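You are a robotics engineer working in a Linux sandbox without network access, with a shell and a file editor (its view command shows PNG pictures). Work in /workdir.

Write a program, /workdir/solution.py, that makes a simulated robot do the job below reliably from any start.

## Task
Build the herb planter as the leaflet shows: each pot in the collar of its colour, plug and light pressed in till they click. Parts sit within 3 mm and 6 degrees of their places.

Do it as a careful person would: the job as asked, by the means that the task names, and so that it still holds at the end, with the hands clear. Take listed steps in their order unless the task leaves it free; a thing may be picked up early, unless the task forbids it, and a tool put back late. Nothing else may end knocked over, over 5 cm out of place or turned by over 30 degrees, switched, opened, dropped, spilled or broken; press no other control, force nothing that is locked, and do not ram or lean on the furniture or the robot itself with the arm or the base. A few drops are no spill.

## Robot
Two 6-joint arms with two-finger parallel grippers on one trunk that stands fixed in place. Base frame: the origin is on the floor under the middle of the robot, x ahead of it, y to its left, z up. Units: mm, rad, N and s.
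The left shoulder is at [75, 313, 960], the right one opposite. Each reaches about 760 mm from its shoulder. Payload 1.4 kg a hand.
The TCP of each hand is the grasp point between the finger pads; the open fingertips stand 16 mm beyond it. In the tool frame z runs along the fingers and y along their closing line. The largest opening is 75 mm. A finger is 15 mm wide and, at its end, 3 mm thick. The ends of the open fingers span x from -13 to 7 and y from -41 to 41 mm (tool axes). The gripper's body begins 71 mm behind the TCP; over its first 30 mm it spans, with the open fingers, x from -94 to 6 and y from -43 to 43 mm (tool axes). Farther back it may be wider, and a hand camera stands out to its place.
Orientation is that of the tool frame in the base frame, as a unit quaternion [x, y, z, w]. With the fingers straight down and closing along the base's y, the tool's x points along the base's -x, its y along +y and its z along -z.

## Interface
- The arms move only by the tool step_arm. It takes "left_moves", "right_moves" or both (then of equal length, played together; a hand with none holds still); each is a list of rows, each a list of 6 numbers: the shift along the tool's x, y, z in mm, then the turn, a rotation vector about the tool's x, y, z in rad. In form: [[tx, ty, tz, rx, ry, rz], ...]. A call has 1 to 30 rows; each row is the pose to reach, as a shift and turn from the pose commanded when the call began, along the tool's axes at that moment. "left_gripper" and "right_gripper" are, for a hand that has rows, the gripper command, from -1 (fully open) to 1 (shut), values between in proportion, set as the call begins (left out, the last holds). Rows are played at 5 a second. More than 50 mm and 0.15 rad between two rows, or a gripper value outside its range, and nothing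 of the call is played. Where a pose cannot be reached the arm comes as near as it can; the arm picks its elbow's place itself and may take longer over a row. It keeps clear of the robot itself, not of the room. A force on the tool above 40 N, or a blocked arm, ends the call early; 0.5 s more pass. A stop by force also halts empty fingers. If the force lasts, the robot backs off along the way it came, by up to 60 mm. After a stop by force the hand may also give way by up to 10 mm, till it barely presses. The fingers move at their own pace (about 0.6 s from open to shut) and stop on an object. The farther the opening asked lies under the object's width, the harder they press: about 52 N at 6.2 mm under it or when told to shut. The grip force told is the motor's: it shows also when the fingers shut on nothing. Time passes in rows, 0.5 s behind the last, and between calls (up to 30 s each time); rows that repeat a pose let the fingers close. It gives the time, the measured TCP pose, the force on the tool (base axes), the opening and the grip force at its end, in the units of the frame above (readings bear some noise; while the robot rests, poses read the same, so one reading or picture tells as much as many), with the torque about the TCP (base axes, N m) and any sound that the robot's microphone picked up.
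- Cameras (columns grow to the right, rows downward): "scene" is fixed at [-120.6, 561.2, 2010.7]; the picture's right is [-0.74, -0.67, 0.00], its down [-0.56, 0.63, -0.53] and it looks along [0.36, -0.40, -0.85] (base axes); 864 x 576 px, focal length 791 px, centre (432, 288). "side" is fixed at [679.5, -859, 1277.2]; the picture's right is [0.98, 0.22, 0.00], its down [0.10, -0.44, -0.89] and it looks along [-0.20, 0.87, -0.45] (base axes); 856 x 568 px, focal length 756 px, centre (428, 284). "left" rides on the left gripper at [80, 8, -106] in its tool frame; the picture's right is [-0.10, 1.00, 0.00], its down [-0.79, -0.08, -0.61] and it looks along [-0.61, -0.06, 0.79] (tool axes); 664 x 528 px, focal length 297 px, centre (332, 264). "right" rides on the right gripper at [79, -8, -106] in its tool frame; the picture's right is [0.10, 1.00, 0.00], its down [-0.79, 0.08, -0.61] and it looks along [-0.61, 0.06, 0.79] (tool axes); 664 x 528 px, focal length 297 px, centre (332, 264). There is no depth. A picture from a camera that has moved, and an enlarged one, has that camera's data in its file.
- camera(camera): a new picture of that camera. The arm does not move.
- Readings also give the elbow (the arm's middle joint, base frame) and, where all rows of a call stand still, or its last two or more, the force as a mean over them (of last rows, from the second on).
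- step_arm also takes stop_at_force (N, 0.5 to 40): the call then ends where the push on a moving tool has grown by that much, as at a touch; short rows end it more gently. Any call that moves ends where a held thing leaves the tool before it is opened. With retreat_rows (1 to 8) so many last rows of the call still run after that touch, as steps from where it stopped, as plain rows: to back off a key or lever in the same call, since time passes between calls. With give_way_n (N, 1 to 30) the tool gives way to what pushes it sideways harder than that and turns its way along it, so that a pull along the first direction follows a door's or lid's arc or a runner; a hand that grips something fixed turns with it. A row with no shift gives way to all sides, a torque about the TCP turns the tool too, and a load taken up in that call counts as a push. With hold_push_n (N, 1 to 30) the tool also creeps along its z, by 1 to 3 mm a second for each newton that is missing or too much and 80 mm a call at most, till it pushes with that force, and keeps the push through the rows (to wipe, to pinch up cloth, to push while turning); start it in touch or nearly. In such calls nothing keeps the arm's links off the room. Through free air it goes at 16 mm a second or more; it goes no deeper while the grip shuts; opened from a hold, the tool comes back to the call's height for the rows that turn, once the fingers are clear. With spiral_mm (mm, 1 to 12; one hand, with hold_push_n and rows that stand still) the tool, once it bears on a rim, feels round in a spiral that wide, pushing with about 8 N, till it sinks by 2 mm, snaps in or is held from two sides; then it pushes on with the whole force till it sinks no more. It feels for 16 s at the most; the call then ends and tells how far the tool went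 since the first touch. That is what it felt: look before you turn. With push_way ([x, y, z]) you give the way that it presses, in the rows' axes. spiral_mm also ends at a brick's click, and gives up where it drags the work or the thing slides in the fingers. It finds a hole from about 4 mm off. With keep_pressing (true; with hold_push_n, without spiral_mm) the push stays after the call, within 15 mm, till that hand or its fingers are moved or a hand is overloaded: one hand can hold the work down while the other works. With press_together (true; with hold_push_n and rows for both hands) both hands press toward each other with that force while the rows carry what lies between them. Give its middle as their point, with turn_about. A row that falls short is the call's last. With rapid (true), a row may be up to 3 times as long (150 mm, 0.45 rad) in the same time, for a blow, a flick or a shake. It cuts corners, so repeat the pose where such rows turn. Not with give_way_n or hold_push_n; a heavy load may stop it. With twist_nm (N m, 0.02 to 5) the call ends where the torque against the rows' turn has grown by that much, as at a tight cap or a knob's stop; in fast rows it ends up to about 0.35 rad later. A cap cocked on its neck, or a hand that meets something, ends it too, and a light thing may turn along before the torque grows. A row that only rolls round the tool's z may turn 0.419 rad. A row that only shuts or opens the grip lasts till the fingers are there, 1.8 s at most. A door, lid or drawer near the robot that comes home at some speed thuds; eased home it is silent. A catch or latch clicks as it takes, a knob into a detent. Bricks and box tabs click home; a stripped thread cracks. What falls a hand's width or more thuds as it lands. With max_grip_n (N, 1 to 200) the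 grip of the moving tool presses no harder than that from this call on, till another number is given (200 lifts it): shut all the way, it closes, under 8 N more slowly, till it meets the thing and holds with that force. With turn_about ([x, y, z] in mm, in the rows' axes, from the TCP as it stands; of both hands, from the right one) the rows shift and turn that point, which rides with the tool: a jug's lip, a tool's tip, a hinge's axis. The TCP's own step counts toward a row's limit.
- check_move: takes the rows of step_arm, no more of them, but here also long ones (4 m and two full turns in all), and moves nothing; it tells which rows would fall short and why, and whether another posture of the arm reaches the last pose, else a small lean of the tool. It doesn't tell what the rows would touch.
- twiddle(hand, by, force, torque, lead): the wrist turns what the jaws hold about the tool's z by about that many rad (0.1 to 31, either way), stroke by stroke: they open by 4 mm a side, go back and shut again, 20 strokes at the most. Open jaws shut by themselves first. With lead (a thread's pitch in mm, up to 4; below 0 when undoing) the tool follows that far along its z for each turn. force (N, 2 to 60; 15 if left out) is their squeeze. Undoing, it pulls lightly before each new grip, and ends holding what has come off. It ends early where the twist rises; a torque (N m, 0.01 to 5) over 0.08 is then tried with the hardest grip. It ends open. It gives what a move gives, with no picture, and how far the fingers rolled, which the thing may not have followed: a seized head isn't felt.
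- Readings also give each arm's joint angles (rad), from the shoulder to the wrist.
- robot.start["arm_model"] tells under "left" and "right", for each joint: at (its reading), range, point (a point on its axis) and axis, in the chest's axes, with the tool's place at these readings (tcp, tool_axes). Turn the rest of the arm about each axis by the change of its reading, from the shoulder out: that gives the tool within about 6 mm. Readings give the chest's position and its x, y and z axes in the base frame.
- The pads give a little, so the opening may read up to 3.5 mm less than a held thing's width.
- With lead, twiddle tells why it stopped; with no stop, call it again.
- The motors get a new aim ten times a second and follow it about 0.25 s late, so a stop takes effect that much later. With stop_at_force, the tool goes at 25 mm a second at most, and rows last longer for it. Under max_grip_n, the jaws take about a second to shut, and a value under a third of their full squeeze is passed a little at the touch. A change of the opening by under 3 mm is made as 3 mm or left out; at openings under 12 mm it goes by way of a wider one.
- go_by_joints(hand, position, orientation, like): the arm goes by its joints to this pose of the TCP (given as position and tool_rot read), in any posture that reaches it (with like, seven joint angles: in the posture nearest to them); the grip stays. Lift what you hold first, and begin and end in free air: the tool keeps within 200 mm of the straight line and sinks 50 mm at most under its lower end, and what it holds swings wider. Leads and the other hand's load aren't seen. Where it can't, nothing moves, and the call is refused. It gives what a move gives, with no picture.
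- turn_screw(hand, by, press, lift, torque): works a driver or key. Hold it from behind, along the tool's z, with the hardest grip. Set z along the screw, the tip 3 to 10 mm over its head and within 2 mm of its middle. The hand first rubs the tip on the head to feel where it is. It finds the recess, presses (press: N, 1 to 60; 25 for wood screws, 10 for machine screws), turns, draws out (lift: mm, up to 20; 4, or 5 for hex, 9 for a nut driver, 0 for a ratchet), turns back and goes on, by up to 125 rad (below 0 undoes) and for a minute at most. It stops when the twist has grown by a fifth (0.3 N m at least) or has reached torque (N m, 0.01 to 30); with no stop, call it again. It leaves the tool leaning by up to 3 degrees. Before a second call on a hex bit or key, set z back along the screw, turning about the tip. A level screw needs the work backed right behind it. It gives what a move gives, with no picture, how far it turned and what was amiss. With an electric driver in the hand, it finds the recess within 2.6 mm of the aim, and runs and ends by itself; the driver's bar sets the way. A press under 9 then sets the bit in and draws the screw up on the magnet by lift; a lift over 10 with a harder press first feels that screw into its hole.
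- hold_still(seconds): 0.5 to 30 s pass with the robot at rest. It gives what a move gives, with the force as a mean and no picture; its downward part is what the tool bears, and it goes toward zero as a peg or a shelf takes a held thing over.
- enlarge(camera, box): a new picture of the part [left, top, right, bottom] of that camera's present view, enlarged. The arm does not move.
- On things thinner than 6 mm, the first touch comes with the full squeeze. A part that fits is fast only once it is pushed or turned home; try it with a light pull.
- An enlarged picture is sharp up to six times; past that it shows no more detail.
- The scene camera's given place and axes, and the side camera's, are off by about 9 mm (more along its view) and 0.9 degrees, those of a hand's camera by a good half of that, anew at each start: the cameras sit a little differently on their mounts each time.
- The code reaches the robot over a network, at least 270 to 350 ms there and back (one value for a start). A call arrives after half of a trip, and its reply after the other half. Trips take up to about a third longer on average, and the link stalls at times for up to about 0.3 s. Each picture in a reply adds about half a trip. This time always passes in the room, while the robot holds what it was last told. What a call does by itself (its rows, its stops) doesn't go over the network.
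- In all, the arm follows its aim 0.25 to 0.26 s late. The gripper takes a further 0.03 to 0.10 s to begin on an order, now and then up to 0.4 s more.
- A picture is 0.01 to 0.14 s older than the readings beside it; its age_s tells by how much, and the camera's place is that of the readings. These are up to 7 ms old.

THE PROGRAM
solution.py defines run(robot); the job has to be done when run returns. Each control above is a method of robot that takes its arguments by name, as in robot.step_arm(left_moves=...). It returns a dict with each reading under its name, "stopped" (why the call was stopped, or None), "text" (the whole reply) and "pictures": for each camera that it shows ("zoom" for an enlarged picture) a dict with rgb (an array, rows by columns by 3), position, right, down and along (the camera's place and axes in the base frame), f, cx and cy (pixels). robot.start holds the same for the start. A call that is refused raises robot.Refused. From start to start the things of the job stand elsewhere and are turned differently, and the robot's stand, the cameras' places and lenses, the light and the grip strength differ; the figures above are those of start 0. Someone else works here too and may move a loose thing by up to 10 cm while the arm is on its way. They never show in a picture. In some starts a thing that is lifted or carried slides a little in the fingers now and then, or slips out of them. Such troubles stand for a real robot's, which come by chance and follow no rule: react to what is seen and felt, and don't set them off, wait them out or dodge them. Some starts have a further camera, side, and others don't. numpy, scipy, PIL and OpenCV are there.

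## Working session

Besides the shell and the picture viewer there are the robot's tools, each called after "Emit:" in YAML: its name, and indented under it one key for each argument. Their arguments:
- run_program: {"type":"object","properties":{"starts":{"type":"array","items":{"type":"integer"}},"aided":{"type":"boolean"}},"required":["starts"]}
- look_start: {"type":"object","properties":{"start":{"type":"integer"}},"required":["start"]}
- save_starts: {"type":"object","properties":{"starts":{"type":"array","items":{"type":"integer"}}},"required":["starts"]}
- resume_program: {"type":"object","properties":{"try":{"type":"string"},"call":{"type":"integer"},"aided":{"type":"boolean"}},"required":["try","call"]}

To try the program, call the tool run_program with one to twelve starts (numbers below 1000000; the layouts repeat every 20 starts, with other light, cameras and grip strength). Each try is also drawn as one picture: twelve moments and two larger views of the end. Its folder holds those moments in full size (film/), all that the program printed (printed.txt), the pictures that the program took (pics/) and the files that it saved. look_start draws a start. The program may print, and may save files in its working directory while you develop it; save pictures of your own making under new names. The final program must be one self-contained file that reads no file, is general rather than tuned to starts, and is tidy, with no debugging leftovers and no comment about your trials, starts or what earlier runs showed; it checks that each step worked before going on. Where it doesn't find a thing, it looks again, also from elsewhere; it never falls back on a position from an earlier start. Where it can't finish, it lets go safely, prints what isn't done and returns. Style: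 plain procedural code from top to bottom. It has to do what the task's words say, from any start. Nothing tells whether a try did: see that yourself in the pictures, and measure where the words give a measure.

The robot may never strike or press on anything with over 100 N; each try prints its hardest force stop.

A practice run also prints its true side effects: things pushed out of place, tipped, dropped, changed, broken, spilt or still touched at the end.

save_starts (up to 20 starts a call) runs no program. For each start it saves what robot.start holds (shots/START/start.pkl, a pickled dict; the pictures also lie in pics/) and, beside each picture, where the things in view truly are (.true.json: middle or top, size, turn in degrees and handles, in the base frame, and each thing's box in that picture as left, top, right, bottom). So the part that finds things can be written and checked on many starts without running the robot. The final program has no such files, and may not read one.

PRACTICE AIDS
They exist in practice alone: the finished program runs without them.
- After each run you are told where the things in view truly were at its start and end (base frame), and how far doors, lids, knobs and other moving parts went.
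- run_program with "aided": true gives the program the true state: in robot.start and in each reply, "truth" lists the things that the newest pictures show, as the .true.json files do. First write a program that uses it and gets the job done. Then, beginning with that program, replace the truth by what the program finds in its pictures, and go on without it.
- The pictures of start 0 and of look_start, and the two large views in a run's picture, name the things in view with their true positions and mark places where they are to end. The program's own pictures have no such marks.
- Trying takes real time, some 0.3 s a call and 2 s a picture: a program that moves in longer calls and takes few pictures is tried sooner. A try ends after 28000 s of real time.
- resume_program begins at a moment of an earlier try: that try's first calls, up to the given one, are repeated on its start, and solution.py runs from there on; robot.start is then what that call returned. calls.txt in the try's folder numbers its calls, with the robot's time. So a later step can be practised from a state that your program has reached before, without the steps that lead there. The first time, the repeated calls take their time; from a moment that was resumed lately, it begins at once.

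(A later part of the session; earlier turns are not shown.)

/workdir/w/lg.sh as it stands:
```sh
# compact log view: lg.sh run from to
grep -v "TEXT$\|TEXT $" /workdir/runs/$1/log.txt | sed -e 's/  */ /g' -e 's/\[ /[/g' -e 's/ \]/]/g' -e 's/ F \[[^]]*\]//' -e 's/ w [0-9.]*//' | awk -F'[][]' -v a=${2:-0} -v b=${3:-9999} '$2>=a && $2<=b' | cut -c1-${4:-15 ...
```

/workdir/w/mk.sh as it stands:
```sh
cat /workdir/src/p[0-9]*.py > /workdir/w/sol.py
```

```bash
cd /workdir; for s in 57 61 74 77; do echo == $s; grep -h "PLAN\|PRINT\|FIND\|DROP" runs/040_start$s/log.txt | awk -F'[][]' '$2>15' | sed -e 's/  */ /g' -e 's/head /h/g' -e 's/lean /l/g' -e 's/ t [0-9]*$//' | cut -c1-100 | uniq -f1 | grep -v "PLAN \(plug\|light\|basil\)" | head -20; done; sh w/lg.sh 040_start57 312 324 140
```

```text
== 57
[16] PLAN deck left w52 | h15 l26 | h-75 l25 to board
[74] PLAN deck right w52 | h30 l30 | h30 l30 to trough
[147] PLAN parsley pot left w51 | h-23 l65 | h-37 l65 to deck
[210] PLAN chive pot right w51 | h0 l35 | h52 l35 to deck
[235] DROP chive pot [ 532. -419. 783.] [-0.28 0.58 0.77]
[235] PRINT Trouble: dev drop chi
[244] FIND chive pot True [ 515.8 -424.1 776.5 -86.5 40. 104.2]
[244] PLAN chive pot right w38 | h40 l23 top 130 | h-92 l1 top -90 to board
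[300] PLAN chive pot right w51 | h77 l34 top -92 | h52 l45 to deck
[322] PRINT Trouble: the right arm fell short: stopped in row 17 (right hand): the held thing left t
[331] FIND chive pot True [493.2 -61. 759.2 0.2 -0. -90.1]
[331] PLAN chive pot right w51 | h30 l35 | h52 l35 to deck
[391] PLAN thyme pot left w51 | h-38 l45 | h-38 l45 to deck
[513] PLAN gauge left w12 | h-7 l34 | h-38 l35 to board
[566] PLAN gauge right w12 | h36 l35 | h7 l36 to deck
[798] PRINT The planter is built.
== 61
[16] PLAN deck left w52 | h7 l25 | h-83 l25 to board
[72] PLAN deck right w52 | h22 l30 | h23 l30 to trough
[81] PRINT Trouble: the deck is not where it was
[88] FIND deck True [ 448.5 -118.8 761.4 0.2 -0.2 -89.7]
[88] PLAN deck right w52 | h52 l35 | h52 l35 to trough
[154] PLAN parsley pot left w51 | h-8 l60 | h-37 l60 to deck
[179] DROP parsley pot [504. 248. 785.] [ 0.64 -0.31 0.71]
[179] PRINT Trouble: dev drop par
[188] FIND parsley pot True [518.5 236.4 777.1 18.5 77.5 -26.5]
[188] PLAN parsley pot left w51 | h-16 l22 top -29 | h-71 l22 top -90 to board
[243] PLAN parsley pot right w51 | h83 l34 top -88 | h15 l46 to deck
[305] FIND parsley pot False 
[312] FIND parsley pot True [ 586.1 -139.3 792.7 -0.2 0.9 -90.1]
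[312] PLAN chive pot right w51 | h-0 l35 | h52 l35 to deck
[374] FIND parsley pot False 
[381] FIND parsley pot True [ 585.5 -139.7 792.8 -0.1 1.1 -90.1]
[381] PLAN thyme pot left w51 | h-37 l45 | h-30 l45 to deck
[407] DROP thyme pot [465. 269. 785.] [ 0.08 -0.68 0.73]
[407] PRINT Trouble: dev drop thy
[416] FIND thyme pot False 
== 74
[16] PLAN deck left w52 | h30 l20 | h-60 l20 to board
[74] PLAN deck right w52 | h23 l30 | h22 l30 to trough
[145] PLAN parsley pot left w51 | h-30 l60 | h-37 l60 to deck
[173] DROP parsley pot [490. 259. 785.] [-0.03 -0.64 0.77]
[173] PRINT Trouble: dev drop par
[182] FIND parsley pot False 
[189] FIND parsley pot True [543.9 274.9 777.2 27.1 75.8 -33.5]
[189] PRINT Trouble: neither hand can take the parsley pot
[219] PRINT Not done: parsley pot, chive pot, thyme pot, basil pot, gauge, plug, light
== 77
[16] PLAN deck left w52 | h15 l25 | h-75 l25 to board
[73] PLAN deck right w52 | h29 l30 | h29 l30 to trough
[133] PLAN parsley pot left w51 | h-23 l65 | h-38 l65 to deck
[195] PLAN chive pot right w51 | h-1 l35 | h52 l35 to deck
[254] PLAN thyme pot left w51 | h-38 l45 | h-38 l45 to deck
[266] PRINT Trouble: the thyme pot is not where it was
[273] FIND thyme pot True [431.1 194.1 760.1 -0. -0.2 -90.3]
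[273] PLAN thyme pot right w51 | h52 l40 | h52 l40 to deck
[391] PLAN gauge left w12 | h-7 l35 | h-38 l35 to board
[414] DROP gauge [506. 214. 784.] [ 0. -0.65 0.76]
[414] PRINT Trouble: dev drop gau
[423] FIND gauge True [520.7 200.5 766.3 59.5 67.1 -68. ]
[423] PLAN gauge left w12 | h-85 l27 top -84 | h-73 l24 top -90 to board
[466] PRINT Trouble: the gauge is not where it was
[473] FIND gauge True [429.4 -6.5 765. 58.3 69. -65.8]
[473] PLAN gauge right w12 | h100 l34 top -81 | h-0 l51 to deck
[667] PRINT The planter is built.
[314] settle r miss [-0.3 -0.3 -1.] 
[315] fit ri dec:0/0/0 chi:149/213/8 at [449.5 -12.5 774.9 70. 44.2 -57.4] dR [0.8 0.1 -0.2]
[316] settle r miss [0.5 -0.7 -0.7] 
[317] grip r (0, 7) 50.2 5.7
[318] glide r miss [-1.7 -0. -3.7] inhand [-6.2 1.7 61.9 17.4 134. -7.2] 
[319] settle r miss [-0.9 -0.8 -3.2] inhand [-6.2 1.7 61.9 17.4 134. -7.2] 
[321] fit risc dec:102/125/0 chi:263/357/6 inhand [-6.1 1.6 62.8 17.5 134. -7.] dR [-0.3 -1.2 0.8]
[322] TEXT stopped in row 17 (right hand): the held thing left the tool; the commanded pose is now the measured one
[322] PRINT Trouble: the right arm fell short: stopped in row 17 (right hand): the held thing left the tool; the commanded pose is now the m
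[322] STATE 322
[323] grip r (0, 7) 0.0 21.7
[324] grip r (37.5,) 38.0 0.0
```

```bash
cd /workdir; ls; ls runs | tail -20; sh w/mk.sh; wc -l w/sol.py src/*.py; cat solution.py
```

```text
pics
runs
shots
solution.py
src
src_v1
src_v2
src_v3
start0
w
033_start62
033_start65
033_start68
034_start56
035_start48
036_start56
037_start56
038_start56
039_start70
039_start71
039_start72
039_start73
039_start74
039_start75
040_start57
040_start61
040_start74
040_start76
040_start77
040_start78
  1466 w/sol.py
   327 src/p1_model.py
   399 src/p2_world.py
   171 src/p3_motion.py
   148 src/p4_find.py
   164 src/p5_plan.py
   257 src/p6_steps.py
  2932 total
import sys; sys.path.insert(0,'/workdir/w')
import rec
def run(robot): rec.full(robot,None,{'pot':.35,'gauge':.5,'plug':.8})
```

```bash
cd /workdir; cat src/p0*.py src/p1_model.py 2>/dev/null
```

```text
"""Builds the herb planter: deck, four pots, water gauge, filler plug, light.

The parts' shapes are known; where they are is found in the pictures. Every look
fits the shapes' edges to the pictures, and so corrects the parts' poses, the
cameras' poses and the arms' joint errors together. Units: mm, rad, N.
"""
import collections
import contextlib
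import functools
import itertools

import cv2
import numpy as np
from scipy.spatial import ConvexHull
from scipy.spatial.transform import Rotation

DEG = np.pi / 180
UP = np.array([0., 0., 1.])


class Trouble(Exception):
    """A step that cannot be finished."""


# ---------------------------------------------------------------- poses (4 x 4 matrices)

def turn(vector):
    return cv2.Rodrigues(np.array(vector, float))[0]


def pose(position=(0, 0, 0), axes=np.eye(3)):
    T = np.eye(4)
    T[:3, :3], T[:3, 3] = axes, position
    return T


def upright(x, y, z, yaw=0.):
    return pose((x, y, z), turn([0, 0, yaw]))


def inverse(T):
    return pose(-T[:3, :3].T @ T[:3, 3], T[:3, :3].T)


def carried(T, points):
    return np.asarray(points, float) @ T[:3, :3].T + T[:3, 3]


def shifted(T, by):
    return pose(T[:3, 3] + by, T[:3, :3])


def as_step(T):
    """A pose as six numbers: its shift and its rotation vector."""
    return np.r_[T[:3, 3], Rotation.from_matrix(T[:3, :3]).as_rotvec()]


def unit(v):
    return v / np.maximum(np.linalg.norm(v, axis=-1, keepdims=True), 1e-9)


def tilt_of(T):
    return np.arccos(np.clip(T[2, 2], -1, 1))


# ---------------------------------------------------------------- shapes

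def hull(colour, corners, bevel=0.):
    """A convex solid: the hull of the corners, grown by the bevel."""
    corners = np.array(corners, float)
    h = ConvexHull(corners)
    edges = [corners[np.delete(h.simplices[i], k)]
             for i, near in enumerate(h.neighbors) for k, j in enumerate(near)
             if i < j and h.equations[i, :3] @ h.equations[j, :3] < .9999]
    middle = corners.mean(0)
    return dict(colour=colour, bevel=bevel, edges=edges, middle=middle,
                planes=np.unique(h.equations.round(6), axis=0) - [0, 0, 0, bevel],
                radius=np.linalg.norm(corners - middle, axis=1).max() + 2 * bevel)


def box(colour, xs, ys, zs, bevel=0.):
    spans = [(min(span) + bevel, max(span) - bevel) for span in (xs, ys, zs)]
    return hull(colour, list(itertools.product(*spans)), bevel)


def drum(colour, zs, radii, bore=0., at=(0, 0), bevel=0.):
    """An upright cylinder or cone, with a bore if one is given."""
    radii = np.broadcast_to(radii, 2).astype(float)
    return dict(colour=colour, bevel=bevel, zs=zs, radii=radii, bore=bore,
                middle=np.r_[at, np.mean(zs)], radius=np.hypot(radii.max(), (zs[1] - zs[0]) / 2))


def ring(radius, z, count=16, at=(0, 0)):
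    a = np.arange(count) * 2 * np.pi / count
    return np.c_[at[0] + radius * np.cos(a), at[1] + radius * np.sin(a), np.full(count, z)]


def frame(half_x, half_y, z, at=(0, 0), pitch=20):
    xs, ys = (np.linspace(-h, h, int(2 * h / pitch) + 2) for h in (half_x, half_y))
    points = [(x, y, z) for x in xs for y in ys if abs(x) == half_x or abs(y) == half_y]
    return np.array(points) + np.r_[at, 0]


# Each part's origin is the middle of its foot. The x of trough and deck points to the
# end with the small holes, their y to the back, where the light's socket is.
COLLARS = {"green": (-125, 0), "purple": (-60, 0), "yellow": (5, 0), "orange": (70, 0)}
POTS = {"parsley pot": "orange", "chive pot": "yellow", "thyme pot": "purple", "basil pot": "green"}
GAUGE_HOLE, PLUG_HOLE, SOCKET = (133, 20), (133, -20), (0, 60.4)
RIM, LEDGE, PLATE, COLLAR, BUSH = 70, 62, 5, 14, 9
BOARD, BOARD_THICKNESS = np.array([395, 165]), 11


def part_shapes():
    shapes = {
        "board": [box("board", *np.outer(BOARD, (-1, 1)), (-BOARD_THICKNESS, 0), .5)],
        "trough": [box("white", (-165, 165), (-50, -46), (0, RIM), 1),
                   box("white", (-165, 165), (46, 50), (0, RIM), 1),
                   box("white", (-165, -161), (-50, 50), (0, RIM), 1),
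                   box("white", (161, 165), (-50, 50), (0, RIM), 1),
                   box("white", (-163, 163), (-48, 48), (0, 4)),
                   box("white", (-14.4, 14.4), (49, 70.8), (25, RIM), .5)],
        "deck": [box("deck", (-160, 160), (-45, 45), (0, PLATE))],
        "deck holder": [box("wood", (x - 5, x + 5), (-40, 40), (0, 11.9)) for x in (-92.5, 37.5)],
        "plug": [drum("blue", (0, 8), (9.2, 10), bevel=.3), drum("blue", (8, 21.2), 13.3, bevel=1)],
        "gauge": [drum("white", (0, 45), 6, bevel=.5), drum("white", (45, 58), 10.5, bevel=.5),
                  drum("glass", (58, 85.6), 6, bevel=.5)],
        "gauge holder": [drum("wood", (0, 46), 13.6, bevel=.5)],
        "light": [box("metal", (-9.8, 9.8), (-5.9, 5.9), (0, 170.5), .8),
                  box("white", (-9.8, 9.8), (-50, 5.9), (170.5, 180), 2),
                  box("white", (-95.1, 95.1), (-76.2, -45), (168.4, 182.2), 5)],
        "light holder": [box("wood", (-16, 16), (-14.5, 14.5), (0, 35), .5)]}
    for pot, colour in POTS.items():
        shapes["deck"] += [drum("dark", (0, PLATE - .01), 22.1, 22, COLLARS[colour]),
                           drum(colour, (PLATE, COLLAR), 25.9, 22, COLLARS[colour], .4)]
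        shapes[pot] = [drum(colour, (0, 45), (16.5, 21.3)), drum(colour, (45, 60), 25.45, 22.3, bevel=.5),
                       drum("soil", (46, 57), 22.4)]
    for at, bore in ((GAUGE_HOLE, 6.5), (PLUG_HOLE, 10.5)):
        shapes["deck"] += [drum("dark", (0, BUSH - .5), bore + .1, bore, at),
                           drum("deck", (PLATE, BUSH), bore + 4, bore + .05, at)]
    shapes["deck"][0]["holes"] = [(s["middle"], s["bore"]) for s in shapes["deck"] if s["colour"] == "dark"]
    return shapes


# Corners of a finger's pieces: x and z in the tool frame, and the finger's thickness there.
FINGER_END = [(-5, 16, 2.6), (5.3, 16, 2.6), (-16, 5, 4.8), (4.8, -8, 7.4), (-25.5, -8, 7.4)]
FINGER_MIDDLE = [(5, -8, 7.6), (-27, -8, 7.6), (7, -38, 22), (-60, -38, 18)]
FINGER_ROOT = [(7, -38, 22), (-60, -38, 18), (7, -66, 32), (-98, -66, 28), (-98, -52, 22)]
HAND_BODY = [box("robot", (-96, 8), (-46, 46), (-92, -66)), box("robot", (-92, -4), (-38, 38), (-205, -92)),
             box("robot", (-10, 80), (-14, 14), (-130, -114)), box("robot", (84, 104), (-24, 24), (-136, -108))]
LINKS = [box("robot", (-45, 45), (-42, 42), (-45, 310)), box("robot", (-75, 40), (-45, 45), (-45, 290)),
         box("robot", (-55, 45), (-45, 45), (-35, 110))]


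@functools.lru_cache(None)
def hand_shapes(opening):
    return [hull(colour, [(x, side * (opening / 2 + y), z) for x, z, thick in corners for y in (0, thick)])
            for colour, corners in (("finger", FINGER_END), ("robot", FINGER_MIDDLE), ("robot", FINGER_ROOT))
            for side in (1, -1)] + HAND_BODY


# Colours: log brightness and its spread; log red/green and log blue/green; their spread
# along and across the way of growing saturation.
COLOURS = {"white": (5.4, .22, .01, -.03, .05, .045), "deck": (4.7, .42, .03, -.03, .05, .045),
           "dark": (3.7, .35, .02, -.04, .09, .06), "finger": (3.9, .4, .02, -.02, .08, .06),
           "board": (4.9, .4, .16, -.25, .06, .045), "wood": (4.9, .3, .24, -.44, .07, .045),
           "soil": (4.3, .4, .17, -.22, .09, .06), "red": (4.9, .35, .55, -.03, .16, .07),
           "green": (4.7, .55, -.46, -.6, .2, .08), "purple": (4.6, .6, .35, .47, .15, .07),
           "yellow": (4.9, .45, .15, -1., .22, .08), "orange": (4.45, .5, .71, -.8, .2, .09),
           "blue": (4.8, .45, -.52, .39, .15, .08)}


def part_marks():
    """For each part: groups of points that show a colour (True) or do not show it (False)."""
    marks = {
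        "board": [("board", True, frame(385, 155, 0, pitch=30)), ("board", False, frame(412, 182, 0, pitch=30))],
        "trough": [("white", True, np.vstack([frame(161, 46, RIM), frame(161, 46, 3)])),
                   ("white", False, np.vstack([frame(172, 57, RIM), frame(172, 57, 0)]))],
        "deck": [(colour, True, ring(24, COLLAR, at=at)) for colour, at in COLLARS.items()]
        + [("deck", True, frame(154, 39, PLATE))],
        "plug": [("blue", True, np.vstack([ring(10, 21, 8), ring(5, 15, 4)])), ("blue", False, ring(22, 16))],
        "gauge": [("white", True, ring(8, 57, 8)), ("red", True, ring(1, 70, 3)),
                  ("white", False, ring(20, 52)), ("red", False, ring(13, 70))],
        "light": [("white", True, frame(89, 11, 180, (0, -60.6), 12)), ("white", True, frame(5, 18, 178, (0, -18), 8)),
                  ("white", False, np.array([p for p in frame(104, 26, 176, (0, -60.6), 12) if abs(p[0]) > 19 or p[1] < -60])),
                  ("white", False, np.array([p for p in frame(19, 24, 176, (0, -8), 8) if p[1] > -30]))],
        "gauge holder": [("wood", True, np.vstack([ring(9, 12, 6), ring(9, 28, 6)]))],
        "light holder": [("wood", True, np.vstack([frame(12, 11, 12), frame(13, 12, 30)]))]}
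    for pot, colour in POTS.items():
        marks[pot] = [(colour, True, ring(24, 59)), (colour, False, ring(14, 60)), (colour, False, ring(36, 56)),
                      ("soil", True, ring(15, 58))]
    return marks


MARKS = part_marks()
# The round parts as they lie on their sides over a point of the board, their tops toward x.
LYING = {name: pose((0, 0, height), turn([0, (90 - slope) * DEG, 0]))
         for name, height, slope in (("plug", 13.3, 0), ("gauge", 8, 3), *[(pot, 16.2, 11.2) for pot in POTS])}


def ray_to_solid(solid, eye, ways):
    """How far each ray goes till it meets the solid (inf where it misses)."""
    if "planes" in solid:
        normals, offsets = solid["planes"][:, :3], solid["planes"][:, 3]
        slope = ways @ normals.T + 1e-12
        t = -(normals @ eye + offsets) / slope
        enter, leave = np.where(slope < 0, t, -np.inf).max(1), np.where(slope > 0, t, np.inf).min(1)
        met = (enter < leave) & (enter > 0)
        for middle, bore in solid.get("holes", ()):
            met &= np.linalg.norm((eye + enter[:, None] * ways - middle)[:, :2], axis=1) > bore + .01
        return np.where(met, enter, np.inf)
    (z0, z1), (r0, r1), bore = solid["zs"], solid["radii"], solid["bore"]
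    eye = eye - np.r_[solid["middle"][:2], z0]
    found = []
    for z, radius in ((0, r0), (z1 - z0, r1)):
        t = (z - eye[2]) / (ways[:, 2] + 1e-12)
        off = np.linalg.norm(eye[:2] + t[:, None] * ways[:, :2], axis=1)
        found.append(np.where((off <= radius) & (off >= bore), t, np.inf))
    for radius, taper, sign in ((r0, (r1 - r0) / (z1 - z0), -1), (bore, 0, 1))[:2 if bore else 1]:
        level = radius + taper * eye[2]
        a = ways[:, 0] ** 2 + ways[:, 1] ** 2 - (taper * ways[:, 2]) ** 2 + 1e-12
        b = ways[:, :2] @ eye[:2] - taper * level * ways[:, 2]
        root = b * b - a * (eye[:2] @ eye[:2] - level * level)
        t = (-b + sign * np.sqrt(np.maximum(root, 0))) / a
        z = eye[2] + t * ways[:, 2]
        found.append(np.where((root > 0) & (z >= 0) & (z <= z1 - z0), t, np.inf))
    return np.where(np.array(found) > 0, found, np.inf).min(0)


def distance_to_solid(solid, points):
    """About how far each point lies outside the solid (below 0: inside)."""
    if "planes" in solid:
        over = points @ solid["planes"][:, :3].T + solid["planes"][:, 3]
    else:
        off = np.linalg.norm(points[:, :2] - solid["middle"][:2], axis=1)
        over = np.c_[off - np.interp(points[:, 2], solid["zs"], solid["radii"]),
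                     solid["zs"][0] - points[:, 2], points[:, 2] - solid["zs"][1]]
    two = np.sort(over, axis=1)[:, -2:]
    return np.where(two[:, 0] > 0, np.minimum(np.hypot(*two.T), 1.25 * two[:, 1]), two[:, 1])


def lying_marks(name):
    """The marks of a lying part: a level cut through it, and a band round that."""
    solids, cut = part_shapes()[name], np.mgrid[0:1, -36:37:3, -12:100:3].reshape(3, -1).T
    colour, gaps = solids[0]["colour"], np.array([distance_to_solid(solid, cut) for solid in solids])
    inside, outside = gaps[[solid["colour"] == colour for solid in solids]].min(0) < -2, abs(gaps.min(0) - 9) < 1.5
    points = carried(LYING[name], cut)
    points[:, 2] = points[inside, 2].mean()
    return [(colour, True, points[inside][::1 + inside.sum() // 50]), (colour, False, points[outside][::2])]


def edge_points(solid, eye, pitch):
    """Points along the solid's edges and outline as seen from the eye: places, tangents, edge numbers."""
    bevel, lines, runs = solid["bevel"], solid.get("edges", []), []
    if "zs" in solid:
        (z0, z1), (r0, r1), bore, at = solid["zs"], solid["radii"], solid["bore"], solid["middle"][:2]
        ends = [(r0 - bevel, z0 + bevel), (r1 - bevel, z1 - bevel)]
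        for radius, z in ends + [(bore + bevel, z) for _, z in ends if bore]:
            circle = ring(1, 0, max(12, int(2 * np.pi * radius / pitch)))
            runs.append((circle * radius + np.r_[at, z], np.cross(UP, circle)))
        e = eye - np.r_[at, z0]
        half = np.arccos(np.clip((r0 + (r1 - r0) / (z1 - z0) * e[2]) / np.hypot(*e[:2]), -1, 1))
        lines = [np.array([np.r_[at + radius * np.array([np.cos(a), np.sin(a)]), z] for radius, z in ends])
                 for a in np.arctan2(e[1], e[0]) + np.array([-half, half])]
    for a, b in lines:
        count = max(2, int(np.linalg.norm(b - a) / pitch))
        share = (np.arange(count) + .5) / count * .92 + .04
        runs.append((a + share[:, None] * (b - a), np.tile(unit(b - a), (count, 1))))
    return (np.vstack([r[0] for r in runs]), np.vstack([r[1] for r in runs]),
            np.concatenate([np.full(len(r[0]), k) for k, r in enumerate(runs)]))


# ---------------------------------------------------------------- the arms

SIDES = {"left": 1, "right": -1}
OTHER = {"left": "right", "right": "left"}
UPPER_ARM, FOREARM, FOREARM_SLANT = 264., np.hypot(245, 60), np.arctan2(60, 245)
SHOULDER_OUT, WRIST, WRIST_TO_TCP = 20., 74., np.array([44., 0, 166.3])
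TOOL_AHEAD = np.array([[0, 0, 1], [0, 1, 0], [-1, 0, 0.]])
JOINT_LOW = np.array([-2.4, -1.4, .72, -1.42, -1.4, -1.93])    # for planning: the elbow keeps some bend
JOINT_HIGH = np.array([2.4, 1.9, 2.6, 1.42, 1.4, 1.93])
JOINT_SPARE = np.array([.1, .1, .36, .1, .1, .1])              # how much farther the joints may be commanded


def arm_chain(hand, q):
    """The tool's pose at the joint angles q, and each joint's point and axis."""
    base = POSE[hand + " mount"][:3, :3] @ turn([0, 0, q[0]])
    upper = base @ turn([0, q[1], 0])
    fore = upper @ turn([0, q[2] - FOREARM_SLANT, 0])
    wrist = upper @ turn([0, q[2] + q[3] - np.pi / 2, 0])
    tool = wrist @ turn([0, 0, q[4]]) @ TOOL_AHEAD @ turn([0, 0, q[5]])
    points = np.cumsum([POSE[hand + " mount"][:3, 3], base[:, 0] * SHOULDER_OUT, upper[:, 2] * UPPER_ARM, fore[:, 2] * FOREARM,
                        wrist[:, 0] * WRIST, np.zeros(3)], axis=0)
    axes = np.array([base[:, 2], base[:, 1], base[:, 1], base[:, 1], wrist[:, 2], tool[:, 2]])
    return pose(points[5] + tool @ WRIST_TO_TCP, tool), points, axes


def arm_solids(hand, q, opening):
    """The hand's and the arm's solids, as (pose, solid)."""
    T, points, axes = arm_chain(hand, q)
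    solids = [(T, solid) for solid in hand_shapes(round(opening, 1))]
    for start, end, link in zip(points[1:], points[2:], LINKS):
        along = unit(end - start)
        solids.append((pose(start, np.c_[np.cross(axes[1], along), axes[1], along]), link))
    return solids


def joints_for(hand, T):
    """Joint angles for a tool pose; out of reach, the elbow comes out straight."""
    T = inverse(POSE[hand + " mount"]) @ T
    w = T[:3, 3] - T[:3, :3] @ WRIST_TO_TCP
    swing = np.arctan2(w[1], w[0])
    tool = turn([0, 0, -swing]) @ T[:3, :3]
    pitch, yaw = np.arctan2(-tool[2, 2], tool[0, 2]), np.arcsin(np.clip(tool[1, 2], -1, 1))
    rest = (turn([0, pitch, 0]) @ turn([0, 0, yaw]) @ TOOL_AHEAD).T @ tool
    out, up = np.hypot(w[0], w[1]) - SHOULDER_OUT - WRIST * np.cos(pitch), w[2] + WRIST * np.sin(pitch)
    bend = np.arccos(np.clip((out ** 2 + up ** 2 - UPPER_ARM ** 2 - FOREARM ** 2) / (2 * UPPER_ARM * FOREARM), -1, 1))
    shoulder = np.arctan2(out, up) - np.arctan2(FOREARM * np.sin(bend), UPPER_ARM + FOREARM * np.cos(bend))
    elbow = bend + FOREARM_SLANT
    return np.array([swing, shoulder, elbow, pitch - shoulder - elbow + np.pi / 2, yaw,
                     np.arctan2(rest[1, 0], rest[0, 0])])


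def leaning(heading, lean):
    """Tool axes with the closing line level and the fingers leaning from straight down toward the heading."""
    return turn([0, 0, heading]) @ turn([0, -lean, 0]) @ np.diag([-1., 1, -1])
```

```bash
cd /workdir; cat src/p2_world.py
```

```text
# ---------------------------------------------------------------- what is known of the world
# Every thing has a pose in its parent's frame and six unknowns (for an arm: its joint
# errors). DOUBT is the covariance of all the unknowns.

THINGS = ["left", "right", "left mount", "right mount", "left camera", "right camera", "scene camera", "side camera", *part_shapes()]
SLOT = {name: slice(6 * k, 6 * k + 6) for k, name in enumerate(THINGS)}
DOUBT = np.zeros((6 * len(THINGS),) * 2)
POSE, PARENT, SHAPES = {}, {}, {}
READ, JOINTS, JOINT_ERROR, COMMAND, SAG, LAST_VIEW = {}, {}, {}, {}, {}, {}
HEARD = []


def where(name):
    if name in SIDES:
        return arm_chain(name, JOINTS[name] + JOINT_ERROR[name])[0]
    return POSE[name] if PARENT[name] is None else where(PARENT[name]) @ POSE[name]


def twists(name):
    """How the thing moves (speed at the base's origin, turn) with each unknown."""
    if name in SIDES:
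        motion = twists(name + " mount")
        _, points, axes = arm_chain(name, JOINTS[name] + JOINT_ERROR[name])
        motion[:, SLOT[name]] = np.vstack([np.cross(points, axes).T, axes.T])
        return motion
    motion = twists(PARENT[name]) if PARENT[name] else np.zeros((6, len(DOUBT)))
    T = where(name)
    motion[:, SLOT[name]] = np.block([[T[:3, :3], np.cross(T[:3, 3], T[:3, :3].T).T], [np.zeros((3, 3)), T[:3, :3]]])
    return motion


def loosen(name, shift, angle):
    """Admits that the thing may have moved by so many mm and degrees (one number, or one for each axis)."""
    DOUBT[SLOT[name], SLOT[name]] += np.diag(np.r_[np.broadcast_to(shift, 3), np.broadcast_to(angle, 3) * DEG] ** 2)


def set_thing(name, parent, T, shift, angle):
    """Puts a thing at the pose T (base frame); from now on it moves with the parent."""
    PARENT[name], POSE[name] = parent, inverse(where(parent)) @ T if parent else T
    DOUBT[SLOT[name], :] = DOUBT[:, SLOT[name]] = 0
    loosen(name, shift, angle)


def forget(name):
    POSE.pop(name, None)
    PARENT.pop(name, None)


def is_known(name):
    return name is None or name in SIDES or name in POSE and is_known(PARENT[name])


def placed_things():
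    return [name for name in SHAPES if is_known(name)]


def solids_at(name, T):
    return [(T, solid) for solid in SHAPES[name]]


def solids_of(*names):
    """The solids of these things and arms, as (pose, solid)."""
    solids = []
    for name in names:
        if name in SIDES:
            solids += arm_solids(name, JOINTS[name] + JOINT_ERROR[name], READ[name + "_grip_width"])
        else:
            solids += solids_at(name, where(name))
    return solids


def correct(change):
    for name in THINGS:
        step = change[SLOT[name]]
        if name in SIDES:
            JOINT_ERROR[name] = JOINT_ERROR[name] + step
        elif name in POSE:
            POSE[name] = POSE[name] @ pose(step[:3], turn(step[3:]))


def snapshot():
    return dict(POSE), dict(PARENT), dict(JOINT_ERROR), DOUBT.copy()


def restore(state):
    for table, saved in zip((POSE, PARENT, JOINT_ERROR), state):
        table.clear()
        table.update(saved)
    DOUBT[:] = state[3]


def take_readings(reply):
    READ.update(reply)
    HEARD.append(reply["text"])
    for hand, side in SIDES.items():
        q = reply[hand + "_joint angles"]
        q = np.array([-side * q[0], q[1], q[3], q[4], side * (q[5] - np.pi / 2), -side * q[6]])
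        moved = np.abs(q - JOINTS.get(hand, q))
        DOUBT[SLOT[hand], SLOT[hand]] += np.diag((np.minimum(moved, .004) * [.4, .4, .4, .7, .7, .7]) ** 2
                                                 + moved * .004 ** 2)
        JOINTS[hand] = q


def camera_pose(picture):
    axes = Rotation.from_matrix(np.c_[picture["right"], picture["down"], picture["along"]])
    return pose(picture["position"], axes.as_matrix())


def start_world(start):
    for table in (POSE, PARENT, SHAPES, READ, JOINTS, LAST_VIEW, HEARD):
        table.clear()
    DOUBT[:] = 0
    SHAPES.update(part_shapes())
    for hand in SIDES:
        points = np.array(start["arm_model"][hand]["point"])
        set_thing(hand + " mount", None, pose(np.r_[points[0, :2], points[1, 2]] + start["chest position"]), 12, (.4, 1, 0))
        loosen(hand, np.array([.7, 1, 1]) * DEG, (3, 2, 2.2))
        JOINT_ERROR[hand], SAG[hand] = np.zeros(6), np.zeros(6)
    take_readings(start)
    for hand in SIDES:
        COMMAND[hand] = JOINTS[hand]
        drift = twists(hand)[:3] + np.cross(twists(hand)[3:].T, where(hand)[:3, 3]).T
        DOUBT[:] -= DOUBT @ drift.T @ np.linalg.inv(drift @ DOUBT @ drift.T + 5 ** 2 * np.eye(3)) @ drift @ DOUBT
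    for camera, picture in start["pictures"].items():
        on_hand = camera in SIDES
        set_thing(camera + " camera", camera if on_hand else None, camera_pose(picture),
                  (5, 5, 8) if on_hand else (9, 9, 14), .45 if on_hand else .8)
        LAST_VIEW[camera] = dict(picture, camera=camera)


# ---------------------------------------------------------------- pictures

FOUND = .42     # the share of a thing's edges that must show


def photograph(robot, camera):
    LAST_VIEW[camera] = dict(robot.camera(camera=camera)["pictures"][camera], camera=camera)
    return LAST_VIEW[camera]


def pixels_of(picture, points):
    """Column, row and depth of points (base frame) in the picture."""
    local = carried(inverse(where(picture["camera"] + " camera")), points)
    centre = np.array([picture["cx"], picture["cy"]]) - .5
    return local[..., :2] / np.maximum(local[..., 2:], 1.) * picture["f"] + centre, local[..., 2]


def in_picture(picture, points, border=3):
    pixels, depth = pixels_of(picture, points)
    size = np.array(picture["rgb"].shape[1::-1])
    return (pixels > border).all(-1) & (pixels < size - 1 - border).all(-1) & (depth > 15)


def close_up(robot, camera, point, radius):
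    """An enlarged picture of what lies within the radius round the point."""
    view = LAST_VIEW[camera]
    size = np.array(view["rgb"].shape[1::-1])
    middle, depth = pixels_of(view, point)
    half = size / 2 * np.clip(2 * radius * view["f"] / max(depth, 1) / size[1], 1 / 5, 1)
    middle = np.clip(middle, half, size - half)
    reply = robot.enlarge(camera=camera, box=[int(v) for v in np.r_[middle - half, middle + half]])
    return dict(reply["pictures"]["zoom"], camera=camera)


def first_hits(eye, ways, solids):
    """For each ray: the distance to the first solid, and that solid's number (-1: none)."""
    nearest, number = np.full(len(ways), np.inf), np.full(len(ways), -1)
    for k, (T, solid) in enumerate(solids):
        to_middle = carried(T, solid["middle"]) - eye
        near = np.nonzero(to_middle @ to_middle - (ways @ to_middle) ** 2 < (solid["radius"] + .5) ** 2)[0]
        if len(near):
            t = ray_to_solid(solid, carried(inverse(T), eye), ways[near] @ T[:3, :3])
            first = t < nearest[near]
            nearest[near[first]], number[near[first]] = t[first], k
    return nearest, number


def rays_through(picture, pixels):
    flat = (pixels - [picture["cx"] - .5, picture["cy"] - .5]) / picture["f"]
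    return unit(np.c_[flat, np.ones(len(flat))]) @ where(picture["camera"] + " camera")[:3, :3].T


def colour_gap(rgb, colour):
    """How unlike the colour each pixel is, in spreads. Glass, metal and the unknown look like anything."""
    if colour not in COLOURS:
        return np.full(rgb.shape[:-1], 2.5)
    bright, bright_spread, red, blue, along, across = COLOURS[colour]
    logs = np.log(rgb + 12.)
    a, b = logs[..., 0] - logs[..., 1] - red, logs[..., 2] - logs[..., 1] - blue
    c, s = unit(np.array([red, blue]))
    return np.sqrt(((logs.mean(-1) - bright) / bright_spread) ** 2
                   + ((a * c + b * s) / along) ** 2 + ((b * c - a * s) / across) ** 2)


def sample(image, pixels):
    pixels = pixels.astype(np.float32)
    return cv2.remap(image, pixels[..., 0], pixels[..., 1], cv2.INTER_LINEAR)


def expected_edges(picture, names):
    """Points where the picture should show a colour edge of the named things, as a dict of arrays."""
    C = where(picture["camera"] + " camera")
    eye, rows = C[:3, 3], []
    owners, solids = zip(*[(name, solid) for name in [*SIDES, *placed_things()] for solid in solids_of(name)])
    for number, (name, (T, solid)) in enumerate(zip(owners, solids)):
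        if name not in names or solid["colour"] == "robot":
            continue
        own_eye = carried(inverse(T), eye)
        pitch = np.clip(7 * np.linalg.norm(own_eye - solid["middle"]) / picture["f"], 1.2, 8)
        points, tangents, edge = edge_points(solid, own_eye, pitch)
        for sign in (1, -1):
            outward = sign * unit(np.cross(tangents, points - own_eye))
            X = carried(T, points + solid["bevel"] * outward)
            columns = [X, tangents @ T[:3, :3].T, outward @ T[:3, :3].T, np.full(len(X), number), edge + 40 * number,
                       np.full(len(X), solid["bevel"]), np.full(len(X), THINGS.index(name)), np.abs(outward[:, :2]).argmax(1)]
            shown = in_picture(picture, X)
            rows.append([column[shown] for column in columns])
    X, tangents, outward, number, edge, bevel, thing, facing = (np.concatenate(column) for column in zip(*rows))
    pixel, depth = pixels_of(picture, X)
    normal = unit(pixels_of(picture, X + .1 * tangents)[0] - pixel) @ [[0, 1], [-1, 0]]
    normal *= np.sign(((pixels_of(picture, X + .1 * outward)[0] - pixel) * normal).sum(1))[:, None]
    scale, far = picture["f"] / depth, np.linalg.norm(X - eye, axis=1)
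    aside = np.maximum(1., (.3 + .45 * bevel) * scale)[:, None] * normal
    t, hit = first_hits(eye, rays_through(picture, np.vstack([pixel - aside, pixel + aside, pixel])), solids)
    t, hit = t.reshape(3, -1), hit.reshape(3, -1)
    inner, outer = np.array([s["colour"] for _, s in solids] + ["unknown"])[hit[:2]]
    keep = ((hit[0] == number) & (inner != outer) & ~np.isin(outer, ["robot", "finger"]) & (np.abs(t[0] - far) < 25 + 5 * bevel)
            & (t[2] > far - 2 - 4 * bevel) & (t[1] > far - 6 - 4 * bevel) & (inner != "dark"))
    keep &= ~(((inner == "white") | (outer == "white")) & (np.abs(t[1] - far) < 4 + 4 * bevel) & (inner != "glass"))   # in a contact's shade
    table = dict(X=X, pixel=pixel, normal=normal, scale=scale, edge=edge, thing=thing, facing=facing, inner=inner, outer=outer)
    return {key: value[keep] for key, value in table.items()}


def edge_candidates(picture, edges, reach, most=5):
    """The likeliest real edges across each expected one, as offsets in pixels and merits,
    and whether the picture shows a wrong colour on its inner side."""
    if "smooth" not in picture:
        picture["smooth"] = cv2.GaussianBlur(picture["rgb"].astype(np.float32), (0, 0), .7)
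    steps = np.arange(-np.ceil(reach.max()) - 4, np.ceil(reach.max()) + 4.1, .5)
    line = edges["pixel"][:, None] + steps[None, :, None] * edges["normal"][:, None]
    along = (edges["normal"] @ [[0, 1], [-1, 0]])[:, None]
    rgb = sum(sample(picture["smooth"], line + k * along) for k in (-1.3, 0, 1.3)) / 3
    gaps = np.zeros((2,) + rgb.shape[:2])
    for gap, colours in zip(gaps, (edges["inner"], edges["outer"])):
        for colour in set(colours):
            gap[colours == colour] = np.minimum(colour_gap(rgb[colours == colour], colour), 9)
    strength = np.linalg.norm(rgb[:, 5:-1] - rgb[:, 1:-5], axis=2)
    before, here, after = strength[:, :-2], strength[:, 1:-1], strength[:, 2:]
    inside, outside = gaps[:, :, :-8], gaps[:, :, 8:]
    change = outside[0] - inside[0] + inside[1] - outside[1]
    change[~np.isin(edges["inner"], list(COLOURS))] += 1.5
    change[(edges["inner"] == "white") & (edges["outer"] == "unknown")] += 1.2
    merit = (np.clip(change / 4, 0, 1) * np.clip((here - 8) / 25, 0, 1)
             / (1 + (inside[0] / 4.5) ** 4) / (1 + (outside[1] / 6) ** 4))
    merit *= (here >= before) & (here > after) & (np.abs(steps[4:-4]) <= reach[:, None])
    offset = steps[4:-4] + .25 * np.clip((before - after) / np.minimum(before - 2 * here + after, -1e-6), -1, 1)
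    best = np.argsort(-merit, axis=1)[:, :most]
    wrong = gaps[0][:, (steps > -4) & (steps < -1)].min(1) > 4.5
    return np.take_along_axis(offset, best, 1), np.take_along_axis(merit, best, 1), wrong


def pixel_slopes(picture, edges):
    """How far each expected edge moves across itself, in pixels, with each unknown."""
    camera = picture["camera"] + " camera"
    C = where(camera)
    local = carried(inverse(C), edges["X"])
    g = np.c_[edges["normal"], -(edges["normal"] * local[:, :2]).sum(1) / local[:, 2]] @ C[:3, :3].T
    g = np.c_[g, np.cross(edges["X"], g)] * edges["scale"][:, None]
    slopes = np.zeros((len(g), len(DOUBT)))
    for k in set(edges["thing"]):
        slopes[edges["thing"] == k] = g[edges["thing"] == k] @ (twists(THINGS[k]) - twists(camera))
    return slopes


def best_match(A, offsets, merits, noise, weight, done, widely):
    """Finds the change y that brings the most edges (A y) onto candidates; y + done has a unit prior."""
    def refine(y, blurs):
        for blur in blurs:
            spread = np.hypot(noise, blur * np.linalg.norm(A, axis=1))
            miss = offsets - (A @ y)[:, None]
            pull = merits / (1 + (miss / (2 * spread[:, None])) ** 2) ** 2
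            w = pull.max(1) * weight / spread ** 2
            target = np.take_along_axis(offsets, pull.argmax(1)[:, None], 1)[:, 0]
            information = A.T @ (A * w[:, None]) + np.eye(len(y))
            y = np.linalg.solve(information, A.T @ (w * target) - done)
        return 3 * (pull.max(1) * weight).sum() - ((y + done) ** 2).sum() / 2, y, information

    guesses = np.zeros((1, A.shape[1]))
    if widely and A.shape[1] > 1:       # the last two unknowns move the edges most: try them on a grid
        grid = np.mgrid[-3.6:3.7:.2, -3.6:3.7:.2].reshape(2, -1).T
        spread = np.hypot(noise, .1 * np.linalg.norm(A, axis=1) + .3 * np.linalg.norm(A[:, :-2], axis=1))
        misses = np.float32(offsets.T / spread)[:, None] - np.float32(grid @ A[:, -2:].T / spread)
        scores = ((np.float32(merits.T)[:, None] / (1 + misses ** 2)).max(0) @ weight).reshape(37, 37)
        peaks = np.argsort(-(scores * (scores == cv2.dilate(scores, np.ones((3, 3))))).ravel())
        guesses = np.vstack([guesses, np.random.default_rng(0).normal(size=(30, A.shape[1]))])
        guesses[1:19, -2:] = grid[peaks[[0] * 6 + [1] * 3 + list(range(9))]]
        guesses[10:19, :-2] = 0
    found = [refine(guesses[0], [.03, .01, 0, 0])] + [refine(y, [.3, .2, .1, .06, .03, .01, 0, 0]) for y in guesses]
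    return max(found, key=lambda f: f[0])[1:]


def fit(pictures, names, rounds=3):
    """Corrects the world by the pictures.

    Gives for each named thing a match: how many of its edge points showed, how many should have,
    and how many are belied by the colour (rows), of those that face along its x and its y (columns)."""
    before, scales = snapshot(), np.sqrt(np.diag(DOUBT)) + 1e-9
    values, vectors = np.linalg.eigh(DOUBT / np.outer(scales, scales))
    root = scales[:, None] * vectors[:, values > 1e-9] * np.sqrt(values[values > 1e-9])
    done, left_over = np.zeros(root.shape[1]), np.eye(root.shape[1])
    for round_ in range(rounds):
        rows = []
        for picture in pictures:
            edges = picture["edges"] = expected_edges(picture, names)
            if len(edges["X"]) < 5:
                continue
            A = pixel_slopes(picture, edges) @ root
            noise = np.hypot(.3, .15 * edges["scale"])
            spread = np.linalg.norm(A, axis=1) * .4 ** round_
            offsets, merits, wrong = edge_candidates(picture, edges, np.minimum(3 * spread + 3 * noise + 1.5, 90))
            _, group, count = np.unique(edges["edge"], return_inverse=True, return_counts=True)
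            rows.append((A, offsets, merits, wrong, noise, count[group] ** -.5, edges["thing"], edges["facing"]))
        if not rows:
            return {name: np.zeros((3, 2)) for name in names}
        A, offsets, merits, wrong, noise, weight, thing, facing = (np.concatenate(column) for column in zip(*rows))
        values, vectors = np.linalg.eigh(A.T @ (A * (weight / noise ** 2)[:, None]))
        seen = vectors[:, values > .01]
        y, information = best_match(A @ seen, offsets, merits, noise, weight, done @ seen, round_ == 0)
        correct(root @ seen @ y)
        done += seen @ y
        left_over = np.eye(len(done)) + seen @ (np.linalg.inv(information) - np.eye(len(y))) @ seen.T
    DOUBT[:] = root @ left_over @ root.T
    found = ((np.abs(offsets - (A @ seen @ y)[:, None]) < 3 * noise[:, None]) & (merits > .15)).any(1)
    if found.mean() < .33:
        restore(before)
    return {name: np.array([[(counted & (thing == THINGS.index(name)) & (facing == axis)).sum() for axis in (0, 1)]
                            for counted in (found, True, wrong & ~found)]) for name in names}


def share(name, match):
    """The share of the thing's edge points that showed; if it is not round, on its worse side."""
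    return match[0].sum() / (match[1].sum() + 10) if name in LYING else min(match[0] / (match[1] + 5))


def is_gone(match):
    """Whether enough of the thing should show, and does not."""
    found, expected, wrong = match.sum(1)
    return wrong + .25 * (expected - found - wrong) > .7 * found + 9


def evidence(picture, colour):
    """A function of points: how well the picture shows the colour there, and whether they are in view.

    What the things found so far account for counts little."""
    height, width = picture["rgb"].shape[:2]
    pixels, eye = np.mgrid[2:width:4, 2:height:4].T, where(picture["camera"] + " camera")[:3, 3]
    solids = solids_of(*SIDES, *placed_things())
    far, hit = first_hits(eye, rays_through(picture, pixels.reshape(-1, 2)), solids)
    shown = np.array([s["colour"] for _, s in solids] + ["unknown"])[hit].reshape(pixels.shape[:2])
    known = cv2.resize(cv2.dilate(np.uint8(shown == colour), np.ones((3, 3))), (width, height))
    likeness = np.float32(np.where(known, .35, 1) / (1 + (colour_gap(picture["rgb"], colour) / 2.8) ** 6))
    far = cv2.resize(np.float32(np.minimum(far, 9999)).reshape(shown.shape), (width, height), interpolation=cv2.INTER_NEAREST)

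    def at(points):
        pixels = pixels_of(picture, points)[0]
        in_view = in_picture(picture, points) & (np.linalg.norm(points - eye, axis=-1) < sample(far, pixels) + 30)
        return np.float32([sample(likeness, pixels) * in_view, in_view])

    return at


def search(pictures, marks, base, half_size, pitch, headings):
    """The poses that best explain the marks' colours in the pictures, best first, as (score, pose).

    They are sought on the plane of the pose `base`, within half_size round its origin."""
    points = np.vstack([group for _, _, group in marks])
    pad = int(np.hypot(points[:, 0], points[:, 1]).max() / pitch) + 2
    nx, ny = (int(h / pitch) for h in half_size)
    grid = np.stack(np.meshgrid(np.arange(-nx - pad, nx + pad + 1), np.arange(-ny - pad, ny + pad + 1), [0],
                                indexing="ij"), -1)[:, :, 0] * float(pitch)
    layers = {}
    for colour in {mark[0] for mark in marks}:
        views = [evidence(picture, colour) for picture in pictures]
        for z in {z for mark in marks if mark[0] == colour for z in mark[2][:, 2]}:
            shows, in_view = np.stack([view(carried(base, grid + z * UP)) for view in views], 1)
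            layers[colour, z, True] = (shows.sum(0) + .05) / (in_view.sum(0) + .2)
            layers[colour, z, False] = np.maximum((in_view - shows).max(0), .5 * (1 - in_view.max(0)))
    found = []
    for heading in headings:
        score = 1.
        for colour, shows, group in marks:
            cells = np.round(group @ turn([0, 0, heading]).T / pitch).astype(int) + pad
            score = score * sum(layers[colour, z, shows][i:i + 2 * nx + 1, j:j + 2 * ny + 1]
                                for (i, j, _), z in zip(cells, group[:, 2])) / len(group)
        for _ in range(3):
            i, j = np.unravel_index(score.argmax(), score.shape)
            found.append((score[i, j] ** (1 / len(marks)), base @ upright((i - nx) * pitch, (j - ny) * pitch, 0, heading)))
            score[max(i - 8, 0):i + 9, max(j - 8, 0):j + 9] = 0
    return sorted(found, key=lambda f: -f[0])
```

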